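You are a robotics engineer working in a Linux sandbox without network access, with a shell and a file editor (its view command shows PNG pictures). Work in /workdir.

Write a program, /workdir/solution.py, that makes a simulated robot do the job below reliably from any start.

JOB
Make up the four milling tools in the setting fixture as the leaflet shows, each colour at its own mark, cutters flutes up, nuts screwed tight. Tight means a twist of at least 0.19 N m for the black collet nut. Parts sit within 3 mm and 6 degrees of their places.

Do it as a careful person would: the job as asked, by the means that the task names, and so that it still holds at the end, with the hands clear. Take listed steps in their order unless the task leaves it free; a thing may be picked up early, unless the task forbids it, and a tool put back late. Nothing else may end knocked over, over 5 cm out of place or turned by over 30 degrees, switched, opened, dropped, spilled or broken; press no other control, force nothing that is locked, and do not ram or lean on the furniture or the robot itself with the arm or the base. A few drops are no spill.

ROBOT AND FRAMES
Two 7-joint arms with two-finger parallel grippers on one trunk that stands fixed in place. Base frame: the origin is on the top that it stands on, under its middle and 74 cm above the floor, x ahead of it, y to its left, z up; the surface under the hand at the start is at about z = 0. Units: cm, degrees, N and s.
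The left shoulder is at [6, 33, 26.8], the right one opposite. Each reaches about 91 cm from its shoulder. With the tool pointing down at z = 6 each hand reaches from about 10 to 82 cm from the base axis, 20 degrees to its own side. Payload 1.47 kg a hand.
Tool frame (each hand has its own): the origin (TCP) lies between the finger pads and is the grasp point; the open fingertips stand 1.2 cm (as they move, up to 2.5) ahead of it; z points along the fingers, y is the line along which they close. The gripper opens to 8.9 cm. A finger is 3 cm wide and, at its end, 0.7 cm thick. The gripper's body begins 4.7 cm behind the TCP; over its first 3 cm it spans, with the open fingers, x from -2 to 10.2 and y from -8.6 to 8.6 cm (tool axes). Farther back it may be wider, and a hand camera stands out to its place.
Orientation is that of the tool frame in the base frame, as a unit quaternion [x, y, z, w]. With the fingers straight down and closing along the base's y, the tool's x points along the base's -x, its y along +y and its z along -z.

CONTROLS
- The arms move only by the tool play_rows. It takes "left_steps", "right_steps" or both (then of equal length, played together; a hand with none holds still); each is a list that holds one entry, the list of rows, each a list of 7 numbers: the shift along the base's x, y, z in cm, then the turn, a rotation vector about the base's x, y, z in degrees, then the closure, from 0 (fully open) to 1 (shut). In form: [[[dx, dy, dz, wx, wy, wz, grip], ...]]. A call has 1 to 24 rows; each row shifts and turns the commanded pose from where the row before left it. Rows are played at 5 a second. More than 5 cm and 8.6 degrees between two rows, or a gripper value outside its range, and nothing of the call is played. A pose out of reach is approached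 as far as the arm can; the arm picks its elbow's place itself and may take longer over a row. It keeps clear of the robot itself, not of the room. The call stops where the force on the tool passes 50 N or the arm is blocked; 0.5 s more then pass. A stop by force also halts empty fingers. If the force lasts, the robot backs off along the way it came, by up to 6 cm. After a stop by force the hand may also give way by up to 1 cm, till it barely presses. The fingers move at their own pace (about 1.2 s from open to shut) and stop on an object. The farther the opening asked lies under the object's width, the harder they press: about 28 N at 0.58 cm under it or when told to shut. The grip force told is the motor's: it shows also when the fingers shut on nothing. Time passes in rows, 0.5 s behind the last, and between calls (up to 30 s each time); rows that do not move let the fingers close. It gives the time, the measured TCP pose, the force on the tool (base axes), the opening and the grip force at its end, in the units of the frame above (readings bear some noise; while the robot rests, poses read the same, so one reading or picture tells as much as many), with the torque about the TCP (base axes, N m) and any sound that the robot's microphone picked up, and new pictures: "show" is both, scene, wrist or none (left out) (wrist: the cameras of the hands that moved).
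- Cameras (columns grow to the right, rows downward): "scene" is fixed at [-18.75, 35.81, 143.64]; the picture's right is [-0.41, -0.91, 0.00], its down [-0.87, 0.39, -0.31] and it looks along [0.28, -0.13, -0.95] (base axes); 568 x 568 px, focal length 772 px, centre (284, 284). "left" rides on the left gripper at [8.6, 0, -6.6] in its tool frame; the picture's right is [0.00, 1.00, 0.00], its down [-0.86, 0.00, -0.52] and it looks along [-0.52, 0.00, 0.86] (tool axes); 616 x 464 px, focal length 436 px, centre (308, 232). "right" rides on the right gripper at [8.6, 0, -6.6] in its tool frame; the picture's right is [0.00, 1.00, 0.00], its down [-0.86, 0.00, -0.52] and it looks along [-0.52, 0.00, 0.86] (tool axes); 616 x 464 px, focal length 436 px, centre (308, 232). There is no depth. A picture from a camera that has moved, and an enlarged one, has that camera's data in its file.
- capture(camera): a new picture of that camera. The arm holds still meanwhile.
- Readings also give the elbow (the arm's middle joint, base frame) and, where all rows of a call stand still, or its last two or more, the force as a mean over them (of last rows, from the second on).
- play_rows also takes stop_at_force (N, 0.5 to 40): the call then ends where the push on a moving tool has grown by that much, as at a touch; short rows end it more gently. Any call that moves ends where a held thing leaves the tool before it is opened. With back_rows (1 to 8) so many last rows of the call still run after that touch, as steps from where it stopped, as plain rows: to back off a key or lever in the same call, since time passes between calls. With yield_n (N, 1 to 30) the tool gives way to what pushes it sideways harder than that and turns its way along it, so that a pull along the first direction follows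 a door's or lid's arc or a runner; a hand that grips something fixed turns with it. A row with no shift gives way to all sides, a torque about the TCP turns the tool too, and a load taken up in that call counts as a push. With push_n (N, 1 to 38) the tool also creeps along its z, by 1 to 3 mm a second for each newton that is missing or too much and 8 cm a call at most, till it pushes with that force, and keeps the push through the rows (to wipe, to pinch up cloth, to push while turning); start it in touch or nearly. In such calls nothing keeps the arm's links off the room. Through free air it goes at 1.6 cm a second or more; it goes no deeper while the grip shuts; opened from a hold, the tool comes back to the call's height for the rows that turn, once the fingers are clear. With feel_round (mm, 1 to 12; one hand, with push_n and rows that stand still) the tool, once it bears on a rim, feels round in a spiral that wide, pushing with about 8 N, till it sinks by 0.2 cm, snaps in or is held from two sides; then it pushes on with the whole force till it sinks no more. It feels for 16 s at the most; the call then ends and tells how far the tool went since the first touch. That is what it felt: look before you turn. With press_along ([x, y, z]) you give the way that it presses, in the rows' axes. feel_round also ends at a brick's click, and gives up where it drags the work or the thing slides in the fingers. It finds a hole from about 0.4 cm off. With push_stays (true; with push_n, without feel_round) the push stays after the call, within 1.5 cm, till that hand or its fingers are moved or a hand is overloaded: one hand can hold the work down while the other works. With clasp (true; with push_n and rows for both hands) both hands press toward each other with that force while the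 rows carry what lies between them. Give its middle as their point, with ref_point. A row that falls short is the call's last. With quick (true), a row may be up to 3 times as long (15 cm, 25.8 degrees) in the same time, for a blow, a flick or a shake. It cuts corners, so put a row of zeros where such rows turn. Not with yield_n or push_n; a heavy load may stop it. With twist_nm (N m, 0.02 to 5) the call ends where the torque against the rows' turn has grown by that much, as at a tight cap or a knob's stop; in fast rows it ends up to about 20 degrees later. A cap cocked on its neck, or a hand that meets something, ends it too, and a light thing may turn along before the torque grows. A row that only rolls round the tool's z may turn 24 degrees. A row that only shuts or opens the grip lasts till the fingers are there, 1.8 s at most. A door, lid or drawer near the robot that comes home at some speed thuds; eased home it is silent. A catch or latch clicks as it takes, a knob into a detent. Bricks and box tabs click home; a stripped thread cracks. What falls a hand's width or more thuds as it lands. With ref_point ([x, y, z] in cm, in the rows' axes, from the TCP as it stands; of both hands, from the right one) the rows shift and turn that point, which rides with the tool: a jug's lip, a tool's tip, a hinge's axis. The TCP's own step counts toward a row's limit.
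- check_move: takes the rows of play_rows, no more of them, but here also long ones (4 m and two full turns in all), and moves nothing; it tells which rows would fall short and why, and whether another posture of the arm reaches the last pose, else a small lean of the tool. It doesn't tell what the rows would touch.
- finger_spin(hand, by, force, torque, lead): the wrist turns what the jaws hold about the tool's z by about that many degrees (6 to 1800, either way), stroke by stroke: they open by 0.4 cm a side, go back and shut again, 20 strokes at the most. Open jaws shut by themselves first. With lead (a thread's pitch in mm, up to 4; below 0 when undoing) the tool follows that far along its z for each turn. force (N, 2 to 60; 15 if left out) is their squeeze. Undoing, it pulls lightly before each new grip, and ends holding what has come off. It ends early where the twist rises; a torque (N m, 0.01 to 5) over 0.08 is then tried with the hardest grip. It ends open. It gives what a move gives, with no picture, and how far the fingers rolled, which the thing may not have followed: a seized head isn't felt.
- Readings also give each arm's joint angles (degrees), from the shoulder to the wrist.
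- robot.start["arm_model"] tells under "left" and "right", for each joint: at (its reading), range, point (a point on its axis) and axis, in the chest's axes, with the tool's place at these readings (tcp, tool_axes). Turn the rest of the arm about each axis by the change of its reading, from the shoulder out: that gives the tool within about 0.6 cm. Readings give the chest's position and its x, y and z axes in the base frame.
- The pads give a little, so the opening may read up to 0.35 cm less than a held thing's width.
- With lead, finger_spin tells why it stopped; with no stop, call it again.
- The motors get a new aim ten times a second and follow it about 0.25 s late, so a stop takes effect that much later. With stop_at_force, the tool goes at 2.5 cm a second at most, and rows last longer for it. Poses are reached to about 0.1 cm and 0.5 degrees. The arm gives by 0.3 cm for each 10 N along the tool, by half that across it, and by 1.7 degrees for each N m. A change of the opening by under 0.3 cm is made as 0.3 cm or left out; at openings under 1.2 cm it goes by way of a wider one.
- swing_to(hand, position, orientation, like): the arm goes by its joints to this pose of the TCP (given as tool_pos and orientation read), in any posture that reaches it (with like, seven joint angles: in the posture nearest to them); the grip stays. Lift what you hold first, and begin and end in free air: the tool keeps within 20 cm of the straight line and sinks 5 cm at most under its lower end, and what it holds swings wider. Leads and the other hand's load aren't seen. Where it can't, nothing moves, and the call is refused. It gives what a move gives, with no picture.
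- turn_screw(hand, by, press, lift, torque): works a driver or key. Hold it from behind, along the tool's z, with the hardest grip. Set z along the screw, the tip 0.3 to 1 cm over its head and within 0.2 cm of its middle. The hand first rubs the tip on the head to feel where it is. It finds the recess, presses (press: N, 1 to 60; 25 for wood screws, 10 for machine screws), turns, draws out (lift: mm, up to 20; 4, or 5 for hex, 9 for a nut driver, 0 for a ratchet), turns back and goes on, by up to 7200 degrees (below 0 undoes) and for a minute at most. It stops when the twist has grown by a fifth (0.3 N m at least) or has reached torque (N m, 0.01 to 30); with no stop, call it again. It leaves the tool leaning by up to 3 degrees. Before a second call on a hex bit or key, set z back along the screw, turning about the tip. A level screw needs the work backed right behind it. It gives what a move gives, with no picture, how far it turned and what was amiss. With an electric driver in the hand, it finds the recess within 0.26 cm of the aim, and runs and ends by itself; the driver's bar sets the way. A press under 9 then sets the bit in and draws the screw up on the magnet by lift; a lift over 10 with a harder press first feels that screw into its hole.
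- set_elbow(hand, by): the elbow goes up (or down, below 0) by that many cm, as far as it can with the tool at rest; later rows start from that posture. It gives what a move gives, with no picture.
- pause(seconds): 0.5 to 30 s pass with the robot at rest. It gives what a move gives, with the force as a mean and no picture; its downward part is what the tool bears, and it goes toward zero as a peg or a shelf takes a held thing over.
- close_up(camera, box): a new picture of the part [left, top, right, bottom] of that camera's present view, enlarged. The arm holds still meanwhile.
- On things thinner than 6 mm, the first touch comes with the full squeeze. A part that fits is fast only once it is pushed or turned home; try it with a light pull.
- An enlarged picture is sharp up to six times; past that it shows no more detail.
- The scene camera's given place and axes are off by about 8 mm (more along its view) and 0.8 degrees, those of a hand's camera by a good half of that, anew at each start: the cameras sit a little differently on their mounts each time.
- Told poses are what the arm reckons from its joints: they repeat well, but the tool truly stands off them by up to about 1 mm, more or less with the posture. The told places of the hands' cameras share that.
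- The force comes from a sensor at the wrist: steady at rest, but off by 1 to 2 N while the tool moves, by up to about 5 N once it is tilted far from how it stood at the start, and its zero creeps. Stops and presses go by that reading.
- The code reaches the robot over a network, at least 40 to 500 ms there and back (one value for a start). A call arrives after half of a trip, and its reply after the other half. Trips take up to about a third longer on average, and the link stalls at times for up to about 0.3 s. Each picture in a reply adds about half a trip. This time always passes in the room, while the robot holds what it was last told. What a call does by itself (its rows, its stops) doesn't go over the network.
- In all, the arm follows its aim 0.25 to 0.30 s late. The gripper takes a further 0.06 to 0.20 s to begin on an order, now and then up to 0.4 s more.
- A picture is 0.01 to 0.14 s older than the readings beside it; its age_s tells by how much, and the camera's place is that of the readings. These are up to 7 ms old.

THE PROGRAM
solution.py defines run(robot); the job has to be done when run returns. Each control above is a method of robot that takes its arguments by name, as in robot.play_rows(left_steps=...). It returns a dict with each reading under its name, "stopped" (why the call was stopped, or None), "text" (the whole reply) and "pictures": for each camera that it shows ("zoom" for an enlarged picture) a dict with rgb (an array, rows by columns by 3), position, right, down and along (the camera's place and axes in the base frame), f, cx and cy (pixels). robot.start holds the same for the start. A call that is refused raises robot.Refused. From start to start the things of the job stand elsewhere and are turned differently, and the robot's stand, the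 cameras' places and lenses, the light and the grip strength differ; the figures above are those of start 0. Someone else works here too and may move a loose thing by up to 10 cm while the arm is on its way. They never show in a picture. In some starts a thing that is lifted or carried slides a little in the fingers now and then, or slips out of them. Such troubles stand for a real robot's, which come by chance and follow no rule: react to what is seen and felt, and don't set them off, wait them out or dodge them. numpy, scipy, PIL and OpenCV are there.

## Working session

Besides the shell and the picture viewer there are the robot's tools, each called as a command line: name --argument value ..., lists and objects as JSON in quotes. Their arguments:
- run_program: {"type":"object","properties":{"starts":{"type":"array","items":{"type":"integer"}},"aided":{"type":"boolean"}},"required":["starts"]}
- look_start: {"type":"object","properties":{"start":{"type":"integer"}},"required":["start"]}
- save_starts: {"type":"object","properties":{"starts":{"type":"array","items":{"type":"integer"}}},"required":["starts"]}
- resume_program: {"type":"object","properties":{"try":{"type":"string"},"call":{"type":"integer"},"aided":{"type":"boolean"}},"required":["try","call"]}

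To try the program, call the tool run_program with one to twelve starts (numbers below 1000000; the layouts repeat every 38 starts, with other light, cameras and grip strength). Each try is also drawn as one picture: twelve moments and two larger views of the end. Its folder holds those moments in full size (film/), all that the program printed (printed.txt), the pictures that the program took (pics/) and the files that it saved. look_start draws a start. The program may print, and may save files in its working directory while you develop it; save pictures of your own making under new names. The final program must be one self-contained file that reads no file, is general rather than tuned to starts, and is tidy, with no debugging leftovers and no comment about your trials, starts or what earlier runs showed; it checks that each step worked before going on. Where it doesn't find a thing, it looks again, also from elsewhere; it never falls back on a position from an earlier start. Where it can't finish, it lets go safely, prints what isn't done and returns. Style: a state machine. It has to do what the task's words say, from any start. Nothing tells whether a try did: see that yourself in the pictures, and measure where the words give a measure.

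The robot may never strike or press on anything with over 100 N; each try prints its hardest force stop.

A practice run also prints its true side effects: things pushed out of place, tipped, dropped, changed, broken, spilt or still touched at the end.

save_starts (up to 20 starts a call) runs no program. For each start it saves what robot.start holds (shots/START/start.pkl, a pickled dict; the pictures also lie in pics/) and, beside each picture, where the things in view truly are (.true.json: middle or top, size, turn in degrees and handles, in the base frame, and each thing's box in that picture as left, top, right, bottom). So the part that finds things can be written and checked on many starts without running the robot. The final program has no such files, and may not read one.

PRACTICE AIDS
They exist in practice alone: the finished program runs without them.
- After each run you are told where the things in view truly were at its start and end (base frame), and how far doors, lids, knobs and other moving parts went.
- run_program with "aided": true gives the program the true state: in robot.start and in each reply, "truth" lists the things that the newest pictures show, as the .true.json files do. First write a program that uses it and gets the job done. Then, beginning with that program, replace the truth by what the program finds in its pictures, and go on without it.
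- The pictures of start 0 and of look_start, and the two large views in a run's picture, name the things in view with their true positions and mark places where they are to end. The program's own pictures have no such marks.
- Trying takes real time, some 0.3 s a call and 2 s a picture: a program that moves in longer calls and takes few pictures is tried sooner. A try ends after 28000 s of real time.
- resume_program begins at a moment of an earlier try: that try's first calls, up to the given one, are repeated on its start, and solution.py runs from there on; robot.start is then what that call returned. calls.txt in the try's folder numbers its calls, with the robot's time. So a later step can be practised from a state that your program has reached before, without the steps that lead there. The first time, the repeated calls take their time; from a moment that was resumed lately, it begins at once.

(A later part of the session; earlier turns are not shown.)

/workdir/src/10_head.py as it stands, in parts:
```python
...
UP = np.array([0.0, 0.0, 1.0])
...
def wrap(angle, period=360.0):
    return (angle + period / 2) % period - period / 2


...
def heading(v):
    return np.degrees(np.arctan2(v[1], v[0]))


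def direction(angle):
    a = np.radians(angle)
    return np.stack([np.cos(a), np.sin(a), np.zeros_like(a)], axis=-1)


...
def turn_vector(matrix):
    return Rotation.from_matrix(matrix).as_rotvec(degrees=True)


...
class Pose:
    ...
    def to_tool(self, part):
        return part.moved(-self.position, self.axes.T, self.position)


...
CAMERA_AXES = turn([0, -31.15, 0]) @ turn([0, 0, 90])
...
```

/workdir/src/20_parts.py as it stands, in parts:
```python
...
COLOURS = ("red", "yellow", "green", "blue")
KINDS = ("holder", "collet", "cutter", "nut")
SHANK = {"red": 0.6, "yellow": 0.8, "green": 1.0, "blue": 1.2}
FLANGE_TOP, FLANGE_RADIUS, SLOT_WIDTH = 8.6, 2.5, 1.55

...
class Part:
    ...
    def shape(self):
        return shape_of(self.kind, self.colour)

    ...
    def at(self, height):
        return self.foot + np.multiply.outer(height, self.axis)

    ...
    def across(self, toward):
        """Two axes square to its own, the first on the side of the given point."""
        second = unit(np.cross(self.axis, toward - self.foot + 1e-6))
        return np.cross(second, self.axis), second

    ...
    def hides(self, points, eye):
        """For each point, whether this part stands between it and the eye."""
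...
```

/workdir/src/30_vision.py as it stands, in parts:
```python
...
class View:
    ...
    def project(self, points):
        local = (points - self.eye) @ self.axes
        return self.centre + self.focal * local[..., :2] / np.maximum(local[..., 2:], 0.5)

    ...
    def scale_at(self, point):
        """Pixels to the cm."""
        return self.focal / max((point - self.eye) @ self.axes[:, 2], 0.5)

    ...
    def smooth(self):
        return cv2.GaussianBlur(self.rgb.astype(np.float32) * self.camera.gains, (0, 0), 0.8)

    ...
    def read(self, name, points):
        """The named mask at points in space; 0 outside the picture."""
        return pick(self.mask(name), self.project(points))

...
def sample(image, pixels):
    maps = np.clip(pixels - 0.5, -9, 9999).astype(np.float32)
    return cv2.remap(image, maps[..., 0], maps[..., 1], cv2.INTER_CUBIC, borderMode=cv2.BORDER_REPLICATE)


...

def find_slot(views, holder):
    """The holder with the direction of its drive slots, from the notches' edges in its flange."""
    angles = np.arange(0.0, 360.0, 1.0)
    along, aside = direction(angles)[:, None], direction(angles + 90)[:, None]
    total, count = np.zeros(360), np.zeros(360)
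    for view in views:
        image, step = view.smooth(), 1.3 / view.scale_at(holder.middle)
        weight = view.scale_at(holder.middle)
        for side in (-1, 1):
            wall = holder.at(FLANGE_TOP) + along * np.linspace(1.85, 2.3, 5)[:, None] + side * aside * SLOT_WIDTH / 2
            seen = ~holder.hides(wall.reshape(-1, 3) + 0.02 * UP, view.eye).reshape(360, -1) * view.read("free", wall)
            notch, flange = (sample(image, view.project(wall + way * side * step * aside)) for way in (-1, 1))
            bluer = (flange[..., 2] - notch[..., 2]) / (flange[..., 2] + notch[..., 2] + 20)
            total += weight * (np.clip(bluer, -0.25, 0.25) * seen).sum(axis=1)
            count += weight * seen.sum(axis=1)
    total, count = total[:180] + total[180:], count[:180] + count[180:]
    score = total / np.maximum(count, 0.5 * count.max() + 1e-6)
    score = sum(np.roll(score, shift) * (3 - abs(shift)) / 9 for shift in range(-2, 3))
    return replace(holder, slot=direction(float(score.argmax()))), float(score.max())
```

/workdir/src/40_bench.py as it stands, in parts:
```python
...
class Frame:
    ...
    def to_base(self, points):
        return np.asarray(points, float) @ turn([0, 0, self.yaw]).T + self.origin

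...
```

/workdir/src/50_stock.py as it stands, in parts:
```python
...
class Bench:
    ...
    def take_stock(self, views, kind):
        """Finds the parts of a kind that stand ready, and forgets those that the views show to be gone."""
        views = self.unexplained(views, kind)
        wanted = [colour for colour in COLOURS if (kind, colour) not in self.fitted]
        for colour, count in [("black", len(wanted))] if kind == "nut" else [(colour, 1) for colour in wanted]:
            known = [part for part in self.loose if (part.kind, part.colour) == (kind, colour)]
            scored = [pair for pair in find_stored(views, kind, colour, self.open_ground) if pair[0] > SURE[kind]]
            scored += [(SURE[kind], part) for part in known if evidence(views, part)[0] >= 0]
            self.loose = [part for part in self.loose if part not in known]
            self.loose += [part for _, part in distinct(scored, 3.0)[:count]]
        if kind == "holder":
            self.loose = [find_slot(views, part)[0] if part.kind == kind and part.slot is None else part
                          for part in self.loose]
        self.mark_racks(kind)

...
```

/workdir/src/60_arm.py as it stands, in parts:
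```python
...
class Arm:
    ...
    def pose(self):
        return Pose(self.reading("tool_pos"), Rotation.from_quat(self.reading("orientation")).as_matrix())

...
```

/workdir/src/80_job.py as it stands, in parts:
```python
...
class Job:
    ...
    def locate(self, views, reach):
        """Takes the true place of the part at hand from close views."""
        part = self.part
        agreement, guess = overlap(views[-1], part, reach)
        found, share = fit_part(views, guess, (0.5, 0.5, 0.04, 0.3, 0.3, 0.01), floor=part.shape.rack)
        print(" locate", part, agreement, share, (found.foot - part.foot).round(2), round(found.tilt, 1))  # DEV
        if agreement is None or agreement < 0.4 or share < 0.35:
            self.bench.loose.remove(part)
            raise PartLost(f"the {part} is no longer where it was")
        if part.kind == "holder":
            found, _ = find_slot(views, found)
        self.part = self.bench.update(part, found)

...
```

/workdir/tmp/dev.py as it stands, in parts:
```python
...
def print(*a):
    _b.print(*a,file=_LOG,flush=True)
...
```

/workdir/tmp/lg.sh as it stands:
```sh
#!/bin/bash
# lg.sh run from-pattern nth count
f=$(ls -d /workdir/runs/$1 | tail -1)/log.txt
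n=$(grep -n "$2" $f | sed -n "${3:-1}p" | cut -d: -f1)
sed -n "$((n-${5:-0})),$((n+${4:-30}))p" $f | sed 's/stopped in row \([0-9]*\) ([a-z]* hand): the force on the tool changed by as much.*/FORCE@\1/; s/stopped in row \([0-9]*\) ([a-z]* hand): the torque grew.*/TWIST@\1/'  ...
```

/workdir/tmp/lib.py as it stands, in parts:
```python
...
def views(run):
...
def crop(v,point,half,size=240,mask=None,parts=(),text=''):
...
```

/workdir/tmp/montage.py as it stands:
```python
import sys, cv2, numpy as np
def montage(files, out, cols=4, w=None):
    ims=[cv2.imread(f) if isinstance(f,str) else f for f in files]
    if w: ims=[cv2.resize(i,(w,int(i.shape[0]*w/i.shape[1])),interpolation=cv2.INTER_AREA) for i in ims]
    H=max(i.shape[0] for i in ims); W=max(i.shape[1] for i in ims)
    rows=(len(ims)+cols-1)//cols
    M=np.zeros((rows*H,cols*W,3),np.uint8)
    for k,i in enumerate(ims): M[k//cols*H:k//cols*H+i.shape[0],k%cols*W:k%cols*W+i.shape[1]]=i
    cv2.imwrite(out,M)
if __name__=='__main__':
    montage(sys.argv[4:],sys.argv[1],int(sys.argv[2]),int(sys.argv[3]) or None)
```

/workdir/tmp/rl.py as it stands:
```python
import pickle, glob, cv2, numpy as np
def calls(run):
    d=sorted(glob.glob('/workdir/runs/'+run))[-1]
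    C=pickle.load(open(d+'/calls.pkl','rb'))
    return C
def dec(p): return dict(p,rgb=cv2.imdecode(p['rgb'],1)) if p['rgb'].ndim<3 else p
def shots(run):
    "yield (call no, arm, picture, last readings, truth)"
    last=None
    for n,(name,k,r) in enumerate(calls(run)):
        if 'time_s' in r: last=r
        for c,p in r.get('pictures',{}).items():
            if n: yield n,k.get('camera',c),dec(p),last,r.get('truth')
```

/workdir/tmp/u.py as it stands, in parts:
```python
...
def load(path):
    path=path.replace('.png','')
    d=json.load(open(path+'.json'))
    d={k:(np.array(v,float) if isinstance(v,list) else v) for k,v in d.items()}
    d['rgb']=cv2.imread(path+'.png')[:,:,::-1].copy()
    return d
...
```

View /workdir/start0/pics/000_scene.png

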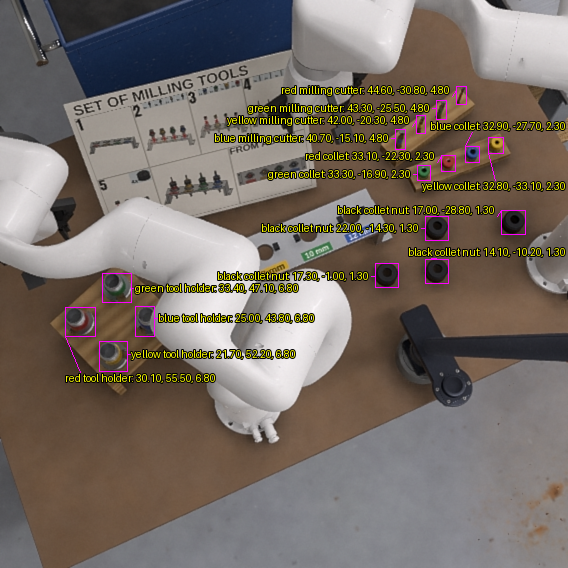

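```bash
cd /workdir/tmp; cat > c6.py <<'E'
from lib import *
import pickle,glob,json
for d in sorted(glob.glob('/workdir/shots/*'),key=lambda d:int(d.split('/')[-1])):
    if not glob.glob(d+'/start.pkl'): continue
    s=pickle.load(open(d+'/start.pkl','rb'))
    o=[d.split('/')[-1]]
    for h in ('left','right'):
        p=s['pictures'][h]; R=Rotation.from_quat(s[h+'_orientation']).as_matrix()
        pl=R.T@(np.array(p['position'])-s[h+'_tool_pos'])
        ax=R.T@np.column_stack([p[k] for k in('right','down','along')])
        o+=[pl.round(1),round(np.linalg.norm(turn_vector(ax@CAMERA_AXES.T)),1),p['rgb'].shape[:2],round(p['f'])]
    m=s['arm_model']
    o+=[np.round(m['left']['joints'][0]['point'],1) if 'joints' in m['left'] else list(m['left'].keys()), s['chest position'], s.get('head pan, tilt'), np.round(s['pictures']['scene']['position'])]
    tj=json.load(open(glob.glob(d+'/pics/*scene*.true.json')[0]))
    T=tj if isinstance(tj,list) else tj.get('things',tj)
    z=sorted({(t['name'].split()[-1],t['centre'][2]) for t in T if 'centre' in t and t['name'].split()[-1] in KINDS})
    o+=[[v for _,v in z]]
    print(*o)
E
python3 c6.py | awk 'NR%2==1 || NR>40' | cut -c1-230
```

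```text
0 [ 8.7 -0.  -6.7] 0.1 (464, 616) 436 [ 8.7 -0.1 -6.5] 0.1 (464, 616) 436 ['at', 'range', 'point', 'axis', 'slides', 'tcp', 'tool_axes'] [0.0, -0.0, 26.8] None [-19.  36. 144.] [2.3, 4.8, 6.8, 1.3]
2 [ 8.6  0.  -6.6] 0.1 (464, 616) 436 [ 8.6  0.1 -6.5] 0.1 (464, 616) 436 ['at', 'range', 'point', 'axis', 'slides', 'tcp', 'tool_axes'] [-0.0, -0.0, 26.81] None [  5.  40. 108.] [2.3, 4.8, 6.8, 1.3]
4 [ 8.7  0.  -6.6] 0.1 (464, 616) 436 [ 8.6 -0.  -6.3] 0.1 (464, 616) 436 ['at', 'range', 'point', 'axis', 'slides', 'tcp', 'tool_axes'] [-0.01, 0.01, 26.79] None [-12.  54. 141.] [2.3, 4.8, 6.8, 1.3]
6 [ 8.7  0.  -6.7] 0.1 (464, 616) 436 [ 8.8 -0.  -6.5] 0.1 (464, 616) 436 ['at', 'range', 'point', 'axis', 'slides', 'tcp', 'tool_axes'] [-0.02, 0.0, 26.82] None [-15.   5. 109.] [2.3, 4.8, 6.8, 1.3]
8 [ 8.6  0.  -6.7] 0.1 (464, 616) 436 [ 8.7  0.1 -6.6] 0.0 (464, 616) 436 ['at', 'range', 'point', 'axis', 'slides', 'tcp', 'tool_axes'] [-0.01, 0.0, 26.79] [-9.4, 57.8] [-9. -1. 79.] [2.3, 4.8, 6.8, 1.3]
10 [ 8.7 -0.  -6.6] 0.0 (464, 616) 436 [ 8.6  0.  -6.6] 0.1 (464, 616) 436 ['at', 'range', 'point', 'axis', 'slides', 'tcp', 'tool_axes'] [0.01, 0.0, 26.78] None [100.  55.  80.] [2.3, 4.8, 6.8, 1.3]
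12 [ 8.6 -0.  -6.6] 0.1 (464, 616) 436 [ 8.6  0.  -6.5] 0.1 (464, 616) 436 ['at', 'range', 'point', 'axis', 'slides', 'tcp', 'tool_axes'] [0.0, 0.0, 26.8] None [ -7. -12. 107.] [2.3, 4.8, 6.8, 1.3]
14 [ 8.7  0.  -6.6] 0.1 (464, 616) 436 [ 8.7 -0.1 -6.6] 0.1 (464, 616) 436 ['at', 'range', 'point', 'axis', 'slides', 'tcp', 'tool_axes'] [-0.0, -0.02, 26.8] None [-13.   4. 113.] [2.3, 4.8, 6.8, 1.3]
16 [ 8.6 -0.  -6.6] 0.1 (464, 616) 436 [ 8.6 -0.1 -6.6] 0.1 (464, 616) 436 ['at', 'range', 'point', 'axis', 'slides', 'tcp', 'tool_axes'] [-0.02, -0.01, 26.8] None [-12.  28.  96.] [2.3, 4.8, 6.8, 1.3]
18 [ 8.7 -0.  -6.6] 0.0 (464, 616) 436 [ 8.7 -0.1 -6.6] 0.1 (464, 616) 436 ['at', 'range', 'point', 'axis', 'slides', 'tcp', 'tool_axes'] [0.01, 0.02, 26.81] None [  3.  13. 114.] [2.3, 4.8, 6.8, 1.3]
20 [ 8.6 -0.  -6.6] 0.1 (464, 616) 436 [ 8.6  0.  -6.6] 0.0 (464, 616) 436 ['at', 'range', 'point', 'axis', 'slides', 'tcp', 'tool_axes'] [0.02, -0.0, 26.81] None [  1.   1. 115.] [2.3, 4.8, 6.8, 1.3]
22 [ 8.6 -0.  -6.6] 0.2 (464, 616) 436 [ 8.7  0.  -6.5] 0.1 (464, 616) 436 ['at', 'range', 'point', 'axis', 'slides', 'tcp', 'tool_axes'] [-0.0, 0.0, 26.8] None [ -6.  17. 111.] [2.3, 4.8, 6.8, 1.3]
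24 [ 8.6  0.  -6.7] 0.1 (464, 616) 436 [ 8.4  0.1 -6.3] 0.1 (464, 616) 436 ['at', 'range', 'point', 'axis', 'slides', 'tcp', 'tool_axes'] [-0.02, -0.01, 26.79] None [  4. 104.  35.] [2.3, 4.8, 6.8, 1.3]
26 [ 8.7 -0.  -6.6] 0.0 (464, 616) 436 [ 8.6 -0.1 -6.5] 0.1 (464, 616) 436 ['at', 'range', 'point', 'axis', 'slides', 'tcp', 'tool_axes'] [-0.01, -0.0, 26.79] None [ -6.   8. 116.] [2.3, 4.8, 6.8, 1.3]
28 [ 8.6  0.1 -6.6] 0.1 (464, 616) 436 [ 8.7  0.1 -6.5] 0.1 (464, 616) 436 ['at', 'range', 'point', 'axis', 'slides', 'tcp', 'tool_axes'] [-0.02, 0.0, 26.81] None [13. 84. 44.] [2.3, 4.8, 6.8, 1.3]
30 [ 8.7  0.  -6.6] 0.1 (464, 616) 436 [ 8.7 -0.  -6.6] 0.0 (464, 616) 436 ['at', 'range', 'point', 'axis', 'slides', 'tcp', 'tool_axes'] [-0.01, -0.01, 26.79] None [ -6.  -7. 113.] [2.3, 4.8, 6.8, 1.3]
32 [ 8.7 -0.  -6.6] 0.1 (464, 616) 436 [ 8.8 -0.  -6.5] 0.1 (464, 616) 436 ['at', 'range', 'point', 'axis', 'slides', 'tcp', 'tool_axes'] [0.01, 0.02, 26.8] None [ -8.   1. 115.] [2.3, 4.8, 6.8, 1.3]
34 [ 8.6 -0.  -6.7] 0.1 (464, 616) 436 [ 8.7  0.1 -6.5] 0.0 (464, 616) 436 ['at', 'range', 'point', 'axis', 'slides', 'tcp', 'tool_axes'] [0.01, 0.0, 26.81] None [-19.  15. 110.] [2.3, 4.8, 6.8, 1.3]
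36 [ 8.6  0.  -6.6] 0.1 (464, 616) 436 [ 8.7 -0.  -6.6] 0.1 (464, 616) 436 ['at', 'range', 'point', 'axis', 'slides', 'tcp', 'tool_axes'] [-0.01, 0.0, 26.78] None [  5. -75.  46.] [2.3, 4.8, 6.8, 1.3]
38 [ 8.7 -0.  -6.6] 0.1 (464, 616) 436 [ 8.6 -0.1 -6.5] 0.1 (464, 616) 436 ['at', 'range', 'point', 'axis', 'slides', 'tcp', 'tool_axes'] [0.01, -0.02, 26.8] None [  0. 101.  53.] [2.3, 4.8, 6.8, 1.3]
900001 [ 8.6  0.  -6.6] 0.1 (464, 616) 436 [ 8.7  0.1 -6.6] 0.1 (464, 616) 436 ['at', 'range', 'point', 'axis', 'slides', 'tcp', 'tool_axes'] [0.01, -0.03, 26.81] None [-101.  147.  149.] [2.3, 4.8, 6.8, 1.3]
900102 [ 8.6 -0.  -6.6] 0.1 (464, 616) 436 [ 8.6  0.  -6.6] 0.1 (464, 616) 436 ['at', 'range', 'point', 'axis', 'slides', 'tcp', 'tool_axes'] [-0.01, 0.01, 26.8] None [-48. 117.  74.] [2.3, 4.8, 6.8, 1.3]
900203 [ 8.7  0.  -6.6] 0.1 (464, 616) 436 [ 8.6 -0.1 -6.6] 0.1 (464, 616) 436 ['at', 'range', 'point', 'axis', 'slides', 'tcp', 'tool_axes'] [-0.01, -0.0, 26.79] None [ -5.  15. 113.] [2.3, 4.8, 6.8, 1.3]
900304 [ 8.6 -0.  -6.7] 0.1 (464, 616) 436 [ 8.6  0.1 -6.5] 0.1 (464, 616) 436 ['at', 'range', 'point', 'axis', 'slides', 'tcp', 'tool_axes'] [-0.04, 0.0, 26.79] None [ -7.   9. 106.] [2.3, 4.8, 6.8, 1.3]
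900405 [ 8.6 -0.  -6.6] 0.2 (464, 616) 436 [ 8.5  0.  -6.6] 0.1 (464, 616) 436 ['at', 'range', 'point', 'axis', 'slides', 'tcp', 'tool_axes'] [-0.01, 0.02, 26.8] None [103.  47.  90.] [2.3, 4.8, 6.8, 1.3]
900506 [ 8.7  0.  -6.7] 0.1 (464, 616) 436 [ 8.8 -0.  -6.6] 0.1 (464, 616) 436 ['at', 'range', 'point', 'axis', 'slides', 'tcp', 'tool_axes'] [-0.0, 0.01, 26.81] None [-16. -91.  67.] [2.3, 4.8, 6.8, 1.3]
900607 [ 8.6 -0.  -6.7] 0.2 (464, 616) 436 [ 8.6 -0.  -6.6] 0.1 (464, 616) 436 ['at', 'range', 'point', 'axis', 'slides', 'tcp', 'tool_axes'] [-0.01, 0.02, 26.8] None [ -3.  17. 111.] [2.3, 4.8, 6.8, 1.3]
900708 [ 8.6  0.  -6.7] 0.1 (464, 616) 436 [ 8.5  0.  -6.5] 0.1 (464, 616) 436 ['at', 'range', 'point', 'axis', 'slides', 'tcp', 'tool_axes'] [0.0, 0.02, 26.8] None [-12.  -5. 112.] [2.3, 4.8, 6.8, 1.3]
900809 [ 8.6  0.  -6.6] 0.2 (464, 616) 436 [ 8.7  0.  -6.6] 0.1 (464, 616) 436 ['at', 'range', 'point', 'axis', 'slides', 'tcp', 'tool_axes'] [0.0, -0.01, 26.79] [18.3, 65.1] [-10.   2.  78.] [2.3, 4.8, 1.3]
900910 [ 8.7 -0.  -6.6] 0.1 (464, 616) 436 [ 8.7  0.  -6.6] 0.1 (464, 616) 436 ['at', 'range', 'point', 'axis', 'slides', 'tcp', 'tool_axes'] [-0.0, -0.0, 26.81] None [ -2.   7. 113.] [2.3, 4.8, 6.8, 1.3]
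901011 [ 8.7 -0.  -6.6] 0.1 (464, 616) 436 [ 8.6 -0.1 -6.5] 0.1 (464, 616) 436 ['at', 'range', 'point', 'axis', 'slides', 'tcp', 'tool_axes'] [0.0, 0.0, 26.79] None [-23.  37.  87.] [2.3, 4.8, 6.8, 1.3]
901112 [ 8.6 -0.  -6.7] 0.1 (464, 616) 436 [ 8.6  0.1 -6.6] 0.1 (464, 616) 436 ['at', 'range', 'point', 'axis', 'slides', 'tcp', 'tool_axes'] [0.0, -0.02, 26.8] None [  7. -82.  74.] [2.3, 4.8, 6.8, 1.3]
901213 [ 8.7 -0.  -6.6] 0.1 (464, 616) 436 [ 8.6 -0.1 -6.5] 0.1 (464, 616) 436 ['at', 'range', 'point', 'axis', 'slides', 'tcp', 'tool_axes'] [0.01, 0.0, 26.8] [3.8, 65.0] [-10.   0.  78.] [2.3, 4.8, 6.8, 1.3]
901314 [ 8.6 -0.  -6.6] 0.1 (464, 616) 436 [ 8.6  0.1 -6.5] 0.0 (464, 616) 436 ['at', 'range', 'point', 'axis', 'slides', 'tcp', 'tool_axes'] [-0.01, -0.01, 26.78] None [ -5.  -3. 113.] [2.3, 4.8, 6.8, 1.3]
901415 [ 8.6  0.  -6.6] 0.1 (464, 616) 436 [ 8.7  0.  -6.6] 0.1 (464, 616) 436 ['at', 'range', 'point', 'axis', 'slides', 'tcp', 'tool_axes'] [0.0, 0.0, 26.8] None [ -50. -197.   84.] [2.3, 4.8, 6.8, 1.3]
901516 [ 8.6  0.  -6.7] 0.1 (464, 616) 436 [ 8.6  0.1 -6.6] 0.1 (464, 616) 436 ['at', 'range', 'point', 'axis', 'slides', 'tcp', 'tool_axes'] [-0.0, -0.0, 26.79] None [-6. 80. 84.] [2.3, 4.8, 6.8, 1.3]
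901617 [ 8.6  0.  -6.6] 0.1 (464, 616) 436 [ 8.6  0.1 -6.6] 0.1 (464, 616) 436 ['at', 'range', 'point', 'axis', 'slides', 'tcp', 'tool_axes'] [-0.02, -0.01, 26.8] None [-47.  85. 155.] [2.3, 4.8, 6.8, 1.3]
901718 [ 8.7 -0.  -6.7] 0.1 (464, 616) 436 [ 8.6 -0.1 -6.6] 0.0 (464, 616) 436 ['at', 'range', 'point', 'axis', 'slides', 'tcp', 'tool_axes'] [0.0, 0.01, 26.81] None [-23.  22.  95.] [2.3, 4.8, 6.8, 1.3]
901819 [ 8.7 -0.  -6.7] 0.1 (464, 616) 436 [ 8.6 -0.1 -6.5] 0.0 (464, 616) 436 ['at', 'range', 'point', 'axis', 'slides', 'tcp', 'tool_axes'] [0.0, -0.01, 26.79] None [-1. 48. 95.] [2.3, 4.8, 6.8, 1.3]
901920 [ 8.6  0.  -6.6] 0.1 (464, 616) 436 [ 8.6 -0.  -6.6] 0.1 (464, 616) 436 ['at', 'range', 'point', 'axis', 'slides', 'tcp', 'tool_axes'] [0.01, 0.01, 26.81] None [ -2.   1. 111.] [2.3, 4.8, 6.8, 1.3]
```

```bash
cd /workdir; for r in 013_start101 013_start102 013_start103 013_start104; do echo == $r; grep -v '^ ' runs/$r/log.txt | cut -c1-200; done; W=200 tmp/lg.sh 013_start103 "other arm" 1 6 16
```

```text
== 013_start101
survey, None None: the right hand did not get there: out of reach
Not done: red holder not fitted, yellow holder not fitted, green holder not fitted, blue holder not fitted, red collet not fitted, yellow collet not fitted, green collet not fitted, blue collet not fi
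REAL 43 CPU 2
== 013_start102
insert, yellow holder: the yellow holder does not go home
insert, green nut: the black nut does not go home
All four tools are made up.
REAL 756 CPU 25
== 013_start103
carry, blue nut: the left hand did not get there: out of reach
recover, blue nut: the left hand did not get there: out of reach
recover, blue nut: the left hand did not get there: out of reach
recover, blue nut: the left hand did not get there: out of reach
recover, blue nut: the left hand did not get there: out of reach
recover, blue nut: the left hand did not get there: out of reach
recover, blue nut: the left hand did not get there: out of reach
recover, blue nut: the left hand did not get there: out of reach
recover, blue nut: the left hand did not get there: out of reach
Not done: blue nut not fitted, blue nut not tight
REAL 656 CPU 23
== 013_start104
approach, red cutter: the red cutter is no longer where it was
approach, red cutter: the red cutter is no longer where it was
approach, red cutter: the red cutter is no longer where it was
approach, red cutter: the red cutter is no longer where it was
approach, red cutter: the red cutter is no longer where it was
approach, red cutter: the red cutter is no longer where it was
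grasp, blue cutter: the blue cutter has left the fingers
approach, yellow nut: the black nut is no longer where it was
approach, green nut: the black nut is no longer where it was
grasp, green nut: the black nut is no longer where it was
grasp, green nut: the black nut is no longer where it was
grasp, green nut: the black nut is no longer where it was
grasp, green nut: the black nut is no longer where it was
grasp, green nut: the black nut is no longer where it was
Not done: red cutter not fitted, red nut not fitted, green nut not fitted, red nut not tight, green nut not tight
REAL 663 CPU 32
  #333 7 l 775.4 29.03,10.48,23.86 yp -149.0,-0.2 F 0.5,0.7,0.2 Tz -0.01 w 6.19 0.1
 STATE CHOOSE nut green
 STATE APPROACH nut blue
 elbow 1.9
  #334 check_move  every row is in reach
 plan black nut [ 17.47 -32.12  -0.  ] left -10 0.0 269.9101261137779
  #335 24 l 782.0 17.73,-32.13,8.02 yp 0.1,-10.0 F 0.3,1,0.9 Tz 0.02 w 6.19 0.1
 locate black nut 0.9637086391448975 0.8877551020408163 [-0.04 -0.04 -0.03] 0.1
 STATE GRASP nut blue
  #336 1 l 783.5 17.72,-32.08,5.97 yp 0.1,-10.1 F 0.5,1,0.1 Tz 0.02 w 6.19 0.1
  #337 8 l 786.0 17.79,-32.17,3.41 yp -0.4,-9.9 F 0.8,1.4,1 Tz 0.03 w 6.19 0.0
 locate black nut 0.9647839665412903 0.8622448979591837 [ 0.03 -0.    0.04] 0.1
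  #338 1 l 787.5 17.68,-32.21,3.4 yp 0.1,-10.1 F 0.5,1.1,0.4 Tz 0.02 w 6.19 0.1
  #339 3 l 790.2 17.68,-32.18,3.49 yp 0.1,-10.0 F 0.7,1.4,0.6 Tz 0.04 w 4.07 27.0
  #340 2 l 791.7 17.67,-32.15,4.94 yp 0.1,-10.0 F 0.9,1.6,-0.6 Tz 0.04 w 4.07 26.8
 STATE CARRY nut blue
  #341 19 l 793.5 17.68,-32.17,16.9 yp 0.1,-10.0 F 0.6,1.7,-0.8 Tz 0.03 w 4.07 27.6 left hand out of reach, approached as far as the arm can: row 4 (row 4: the arm would meet the other arm; short by 3
carry, blue nut: the left hand did not get there: out of reach
  #342 capture scene 
 truth black collet nut [29.0, 28.5, 13.0] -155.0 0
 truth black collet nut [29.0, 10.5, 13.0] 77.0 0
 truth black collet nut [17.5, -32.1, 14.7] 76.0 0
 STATE RECOVER nut blue
```

```bash
cd /workdir/tmp; cat > s1.py <<'E'
from lib import *
ims=[]
for run in ('012_start10','013_start102','013_start103','013_start104'):
    seen={}
    for x in views(run):
        if x['kind']=='holder' and x['colour']=='yellow' and x['state'] in('approach','grasp','carry'):
            k=x['state']; seen[k]=seen.get(k,0)+1
            if seen[k]>1: continue
            v=x['view']; p=v.pose.to_base(x['held']) if x['held'] else x['part']
            ims.append(crop(v,p.at(8.2),3.6,330,None,[],'%s %s %d'%(run[-3:],k,x['n'])))
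montage(ims,'m.jpg',3)
E
python3 s1.py
```

```text
(no output)
```

View /workdir/tmp/m.jpg

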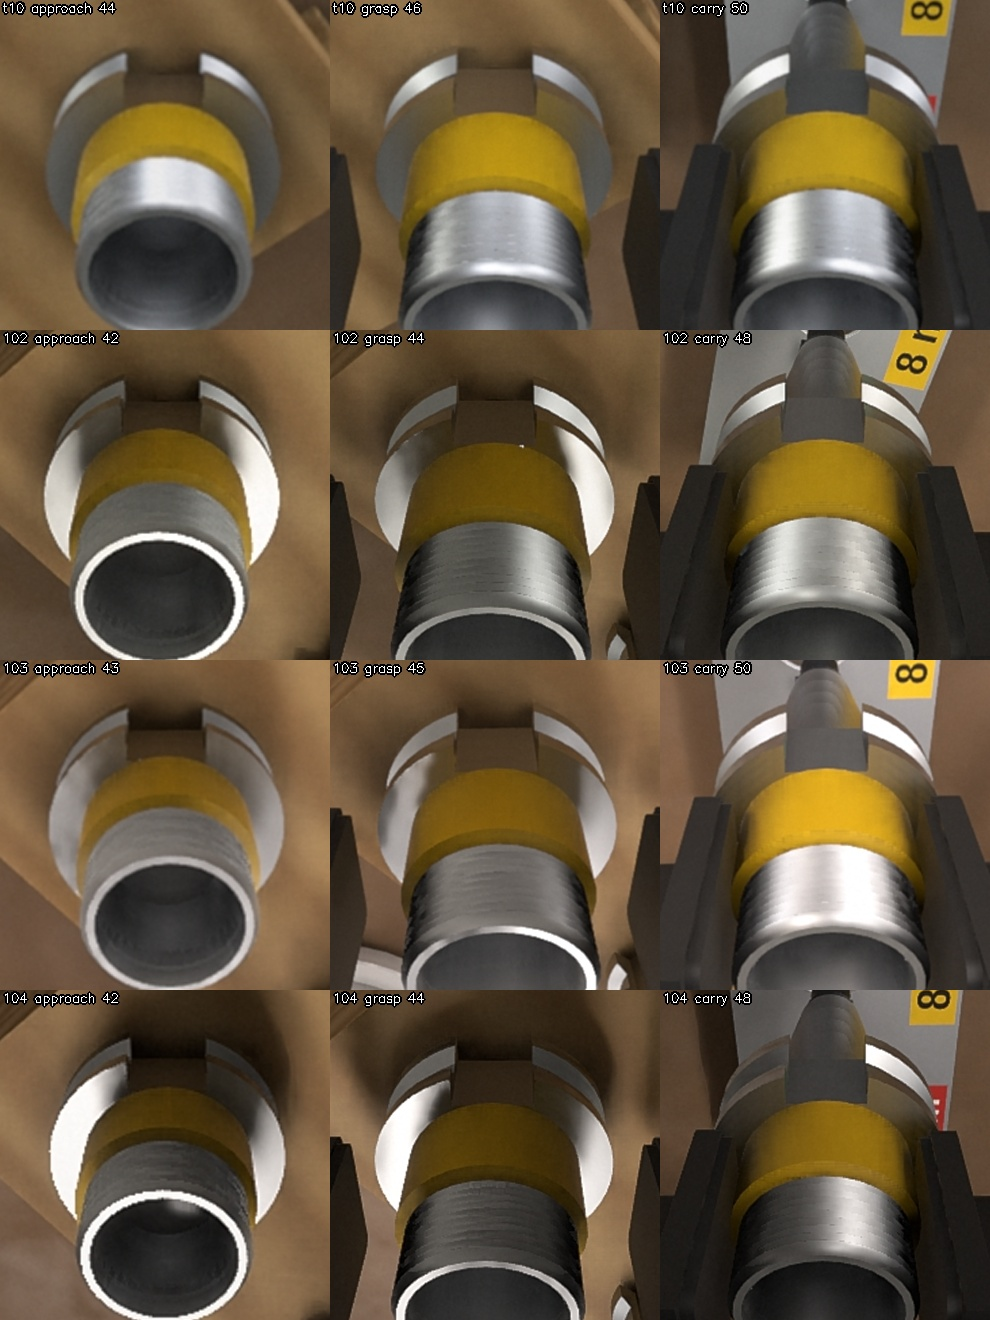

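```bash
cd /workdir/tmp; cat rl.py; cat > s2.py <<'E'
from lib import *
import pickle,os
RUNS=('012_start0','012_start10','013_start102','013_start103','013_start104')
def fs2(views, holder, signed=0.5):
    angles = np.arange(0.0, 360.0, 1.0)
    along, aside = direction(angles)[:, None], direction(angles + 90)[:, None]
    heights, radii = np.array([(8.6, 2.0), (8.6, 2.15), (8.6, 2.3), (8.6, 2.42), (7.52, 2.43), (7.58,2.37), (7.64, 2.31), (7.7, 2.25)]).T
    total, count = np.zeros((2, 360)), np.zeros((2, 360))
    for view in views:
        image, scale = view.smooth(), view.scale_at(holder.middle)
        for i, side in enumerate((-1, 1)):
            wall = holder.at(heights) + along * np.sqrt(radii ** 2 - SLOT_WIDTH ** 2 / 4)[:, None] + side * aside * SLOT_WIDTH / 2
            seen = ~holder.hides(wall.reshape(-1, 3) + 0.03 * UP, view.eye).reshape(360, -1) * view.read("free", wall)
            notch, flange = (sample(image, view.project(wall + way * side * (0.03+1.2 / scale) * aside)) for way in (-1, 1))
            d = (flange - notch) / (flange + notch + 20)
            c = signed*np.clip(d[...,2],-.25,.25)+(1-signed)*np.clip(np.linalg.norm(d,axis=2)/1.7,0,.25)
            total[i] += scale * (c * seen).sum(axis=1)
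            count[i] += scale * seen.sum(axis=1)
    total, count = total[:, :180] + total[:, 180:], count[:, :180] + count[:, 180:]
    score = total / np.maximum(count, 0.5 * count.max() + 1e-6)
    score = sum(np.roll(score, shift, axis=1) * (3 - abs(shift)) / 9 for shift in range(-2, 3))
    score = score.min(axis=0) + score.mean(axis=0)
    b=score.argmax(); rest=score[abs(wrap(np.arange(180)-b,180))>8].max()
    return replace(holder, slot=direction(float(b))), float(score.max()), rest
for run in RUNS:
    V=views(run); T={}
    for x in V:
        if x['kind'] is None:
            for t in x['truth']:
                if t.kind=='holder': T[t.colour]=t
    sv=[x['view'] for x in V if x['state']=='survey']
    for c in COLOURS:
        X=[x for x in V if x['kind']=='holder' and x['colour']==c]
        a=[x for x in X if x['state']=='approach'][0]; g=[x for x in X if x['state']=='grasp'][:2]
        p0=a['part']; p=g[1]['part']
        o=[]
        for vs,q in ((sv,p0),([a['view']],g[0]['part']),([a['view'],g[0]['view']],p)):
            e0=wrap(heading(find_slot(vs,q)[0].slot)-heading(T[c].slot),180)
            h,s,r=fs2(vs,q); o.append('%4.0f %4.0f (%.2f/%.2f)'%(e0,wrap(heading(h.slot)-heading(T[c].slot),180),s,r))
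        print(run,c[:3],*o,sep=' | ')
E
python3 s2.py
```

```text
import pickle, glob, cv2, numpy as np
def calls(run):
    d=sorted(glob.glob('/workdir/runs/'+run))[-1]
    C=pickle.load(open(d+'/calls.pkl','rb'))
    return C
def dec(p): return dict(p,rgb=cv2.imdecode(p['rgb'],1)) if p['rgb'].ndim<3 else p
def shots(run):
    "yield (call no, arm, picture, last readings, truth)"
    last=None
    for n,(name,k,r) in enumerate(calls(run)):
        if 'time_s' in r: last=r
        for c,p in r.get('pictures',{}).items():
            if n: yield n,k.get('camera',c),dec(p),last,r.get('truth')
012_start0 | red |   -1   -1 (0.39/0.10) |   -1   -1 (0.39/0.07) |   -1   -1 (0.32/0.08)
012_start0 | yel |   -1    0 (0.36/0.10) |   -1   -1 (0.46/0.11) |    0   -1 (0.33/0.10)
012_start0 | gre |    0    0 (0.34/0.07) |    0    0 (0.35/0.07) |   -1    0 (0.30/0.08)
012_start0 | blu |   -1    0 (0.42/0.08) |    0    0 (0.45/0.05) |    0    0 (0.41/0.05)
012_start10 | red |   -1   -1 (0.32/0.09) |    0    0 (0.39/0.10) |    1    0 (0.31/0.07)
012_start10 | yel |    0    0 (0.36/0.08) |    0    0 (0.34/0.06) |   -1    0 (0.29/0.05)
012_start10 | gre |    0    0 (0.35/0.08) |    0    0 (0.34/0.10) |    1    0 (0.30/0.08)
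012_start10 | blu |    0    0 (0.37/0.07) |    0    0 (0.49/0.06) |    0    0 (0.41/0.04)
013_start102 | red |    0    0 (0.37/0.08) |   -1    0 (0.36/0.07) |   -1    0 (0.30/0.07)
013_start102 | yel |    0    0 (0.37/0.10) |    0    0 (0.39/0.13) |  -14    0 (0.28/0.09)
013_start102 | gre |    0    0 (0.35/0.08) |   -1    0 (0.38/0.09) |   -1    0 (0.31/0.08)
013_start102 | blu |    0    0 (0.39/0.07) |    0   -1 (0.47/0.09) |    0    0 (0.37/0.06)
013_start103 | red |   -1    0 (0.39/0.07) |   -1   -1 (0.38/0.07) |   -1   -1 (0.31/0.08)
013_start103 | yel |   -1   -1 (0.38/0.10) |   -1   -1 (0.46/0.10) |    0   -1 (0.32/0.08)
013_start103 | gre |    0   -1 (0.31/0.09) |   -1    0 (0.33/0.07) |   -2    0 (0.28/0.08)
013_start103 | blu |    0    0 (0.38/0.06) |   -1   -1 (0.43/0.05) |   -1    0 (0.38/0.06)
013_start104 | red |    1    1 (0.28/0.07) |    0    0 (0.31/0.09) |    0    0 (0.24/0.07)
013_start104 | yel |    0    1 (0.35/0.10) |    0    0 (0.43/0.11) |    1    0 (0.31/0.08)
013_start104 | gre |    1    1 (0.35/0.07) |    0    0 (0.43/0.08) |    1    0 (0.36/0.07)
013_start104 | blu |    1    0 (0.30/0.07) |    0    0 (0.36/0.09) |    0    0 (0.29/0.06)
```

```bash
cd /workdir; python3 - <<'E'
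import re
s=open('src/30_vision.py').read()
i=s.index('def find_slot')
s=s[:i]+'''def find_slot(views, holder):
    """The holder with the direction of its drive slots, from the edges of the notches in its flange."""
    basis = np.array(holder.across(views[-1].eye))
    along, aside = (direction(np.arange(360.0) + start)[:, None, :2] @ basis for start in (0, 90))
    heights, radii = np.array(NOTCH_EDGE).T
    total, count = np.zeros((2, 360)), np.zeros((2, 360))
    for view in views:
        image, scale = view.smooth(), view.scale_at(holder.middle)
        for i, side in enumerate((-aside, aside)):
            wall = holder.at(heights) + along * np.sqrt(radii ** 2 - SLOT_WIDTH ** 2 / 4)[:, None] + side * SLOT_WIDTH / 2
            hidden = holder.hides(wall.reshape(-1, 3) + 0.03 * holder.axis, view.eye).reshape(360, -1)
            weight = scale * ~hidden * view.read("free", wall)
            notch, flange = (sample(image, view.project(wall + way * side * (0.03 + 1.2 / scale))) for way in (-1, 1))
            step = (flange - notch) / (flange + notch + 20)
            contrast = np.clip(step[..., 2], -0.25, 0.25) + np.minimum(np.linalg.norm(step, axis=2) / 1.7, 0.25)
            total[i] += (contrast * weight).sum(axis=1)
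            count[i] += weight.sum(axis=1)
    total, count = total[:, :180] + total[:, 180:], count[:, :180] + count[:, 180:]
    walls = total / np.maximum(count, 0.5 * count.max() + 1e-6)
    walls = sum(np.roll(walls, shift, axis=1) * (3 - abs(shift)) for shift in range(-2, 3))
    return replace(holder, slot=along[(walls.min(axis=0) + walls.mean(axis=0)).argmax(), 0])
'''
open('src/30_vision.py','w').write(s)
s=open('src/20_parts.py').read()
s=s.replace("FLANGE_TOP, FLANGE_RADIUS, SLOT_WIDTH = 8.6, 2.5, 1.55","SLOT_WIDTH = 1.55\nNOTCH_EDGE = ((8.6, 2.0), (8.6, 2.15), (8.6, 2.3), (8.6, 2.42), (7.7, 2.25), (7.64, 2.31), (7.58, 2.37), (7.52, 2.43))")
open('src/20_parts.py','w').write(s)
s=open('src/50_stock.py').read()
s=s.replace("find_slot(views, part)[0] if","find_slot(views, part) if")
open('src/50_stock.py','w').write(s)
s=open('src/80_job.py').read()
s=s.replace("found, _ = find_slot(views, found)","found = find_slot(views, found)")
open('src/80_job.py','w').write(s)
E
cd tmp; cat > s3.py <<'E'
from lib import *
ims=[]
V=views('013_start102')
for x in V:
    if x['kind']=='nut' and x['colour']=='green' and x['n']<345:
        v=x['view']; p=v.pose.to_base(x['held']) if x['held'] else x['part']
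        t=[(v.pose.to_tool(t).foot) for t in x['truth'] if t.kind=='nut' and np.linalg.norm(t.foot-v.pose.position)<8]
        print(x['n'],x['state'],x['r']['time_s'],t,[ (q['centre'],q['tilt']) for q in x['r']['truth'] if q['name'].endswith('nut') and np.linalg.norm(q['centre']-v.pose.position)<8])
        ims.append(crop(v,p.at(1.3),4.2,330,None,[p],'%s %d'%(x['state'],x['n'])))
print({t['name'] for x in V for t in x['r']['truth']})
montage(ims[:6],'m.jpg',3)
E
python3 s3.py; W=170 ./lg.sh 013_start102 "nut does not go" 1 3 16
```

```text
318 approach 680.4 [array([-0.94,  0.04,  7.93])] [([23.4, -34.4, 1.3], 0)]
320 grasp 684.0 [array([-0.3 ,  0.1 ,  3.42])] [([23.4, -34.4, 1.3], 0)]
322 grasp 687.1 [array([-0.18,  0.06,  3.41])] [([23.4, -34.4, 1.3], 0)]
324 carry 692.6 [array([-0.37, -0.  ,  3.94])] [([29.0, 0.5, 20.6], 1)]
337 recover 721.2 [array([-0.36,  0.02,  4.11])] [([23.5, -34.4, 1.3], 0)]
340 approach 726.3 [] [([23.5, -34.4, 1.3], 0)]
342 grasp 729.8 [array([-0.25, -0.07,  3.31])] [([23.5, -34.4, 1.3], 0)]
344 grasp 732.9 [array([-0.37,  0.05,  3.43])] [([23.5, -34.4, 1.3], 0)]
{'green collet', 'leaflet', 'yellow milling cutter', 'green tool holder', 'green milling cutter', 'yellow collet', 'red milling cutter', 'blue collet', 'blue tool holder', 'collet block', 'red tool holder', 'yellow tool holder', 'black collet nut', 'red collet', 'holder stand', 'blue milling cutter', 'cutter block'}
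  #321 1 l 685.1 23.73,-34.19,3.41 yp -135.2,9.6 F 0.6,-0.3,-0.1 Tz 0.0 w 6.21 0.0
  #322 3 l 687.1 23.72,-34.18,3.39 yp -135.2,9.6 F 0.7,-0.5,0.1 Tz -0.02 w 4.09 27.7
  #323 2 l 688.3 23.72,-34.19,4.93 yp -135.2,9.6 F 0.5,-0.4,-1.4 Tz 0.0 w 4.09 27.8
 STATE CARRY nut green
  #324 18 l 692.6 29.07,0.79,23.25 yp -105.4,9.7 F 0.8,-0.4,-1.2 Tz -0.01 w 4.03 26.5
 STATE INSERT nut green
  #325 2 l 693.9 29.2,0.81,22.63 yp -105.4,9.8 F 0.6,-0.4,-1 Tz 0.0 w 4.03 26.8
  #326 1 l 694.8 29.02,0.87,22.28 yp -105.4,9.4 F 0.6,-0.5,-0.9 Tz 0.0 w 4.03 26.6
  #327 18 l 699.1 29.05,0.76,16.13 yp -105.4,9.8 F 1.5,-0.6,0.2 Tz 0.02 w 4.03 27.3 FORCE@18
  #328 2 l 700.2 29.05,0.76,16.13 yp -105.4,9.8 F 1.3,-0.8,0 Tz 0.02 w 4.03 27.4
  #329 3 l 701.5 29.06,0.77,16.13 yp -105.4,9.8 F 0.9,-0.9,0.6 Tz 0.0 w 4.03 27.3 FORCE@3
  #330 2 l 702.6 29.06,0.77,16.13 yp -105.4,9.8 F 0.7,-0.7,0.2 Tz 0.0 w 4.03 26.6
  #331 3 l 710.7 28.93,0.98,16.18 yp -105.2,10.3 F 1.5,-0.1,0.7 Tz 0.0 w 4.03 27.0 the left tool went since the first touch: [-0.12, 0.2, 0.06] stopped in row 3 (left han
  #332 3 l 712.0 29.04,0.84,16.11 yp -105.3,10.2 F 2.9,-1.8,-1.1 Tz 0.02 w 4.03 26.6 FORCE@3
  #333 2 l 713.1 29.02,0.82,16.12 yp -105.2,10.1 F 2.7,-2.9,-1.7 Tz 0.05 w 4.03 26.6
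 proud 0.5936982086565656
insert, green nut: the black nut does not go home
  #334 capture scene 
 truth black collet nut [29.0, 18.5, 13.0] 103.0 0
 truth black collet nut [29.0, 9.5, 13.0] -37.0 0
```

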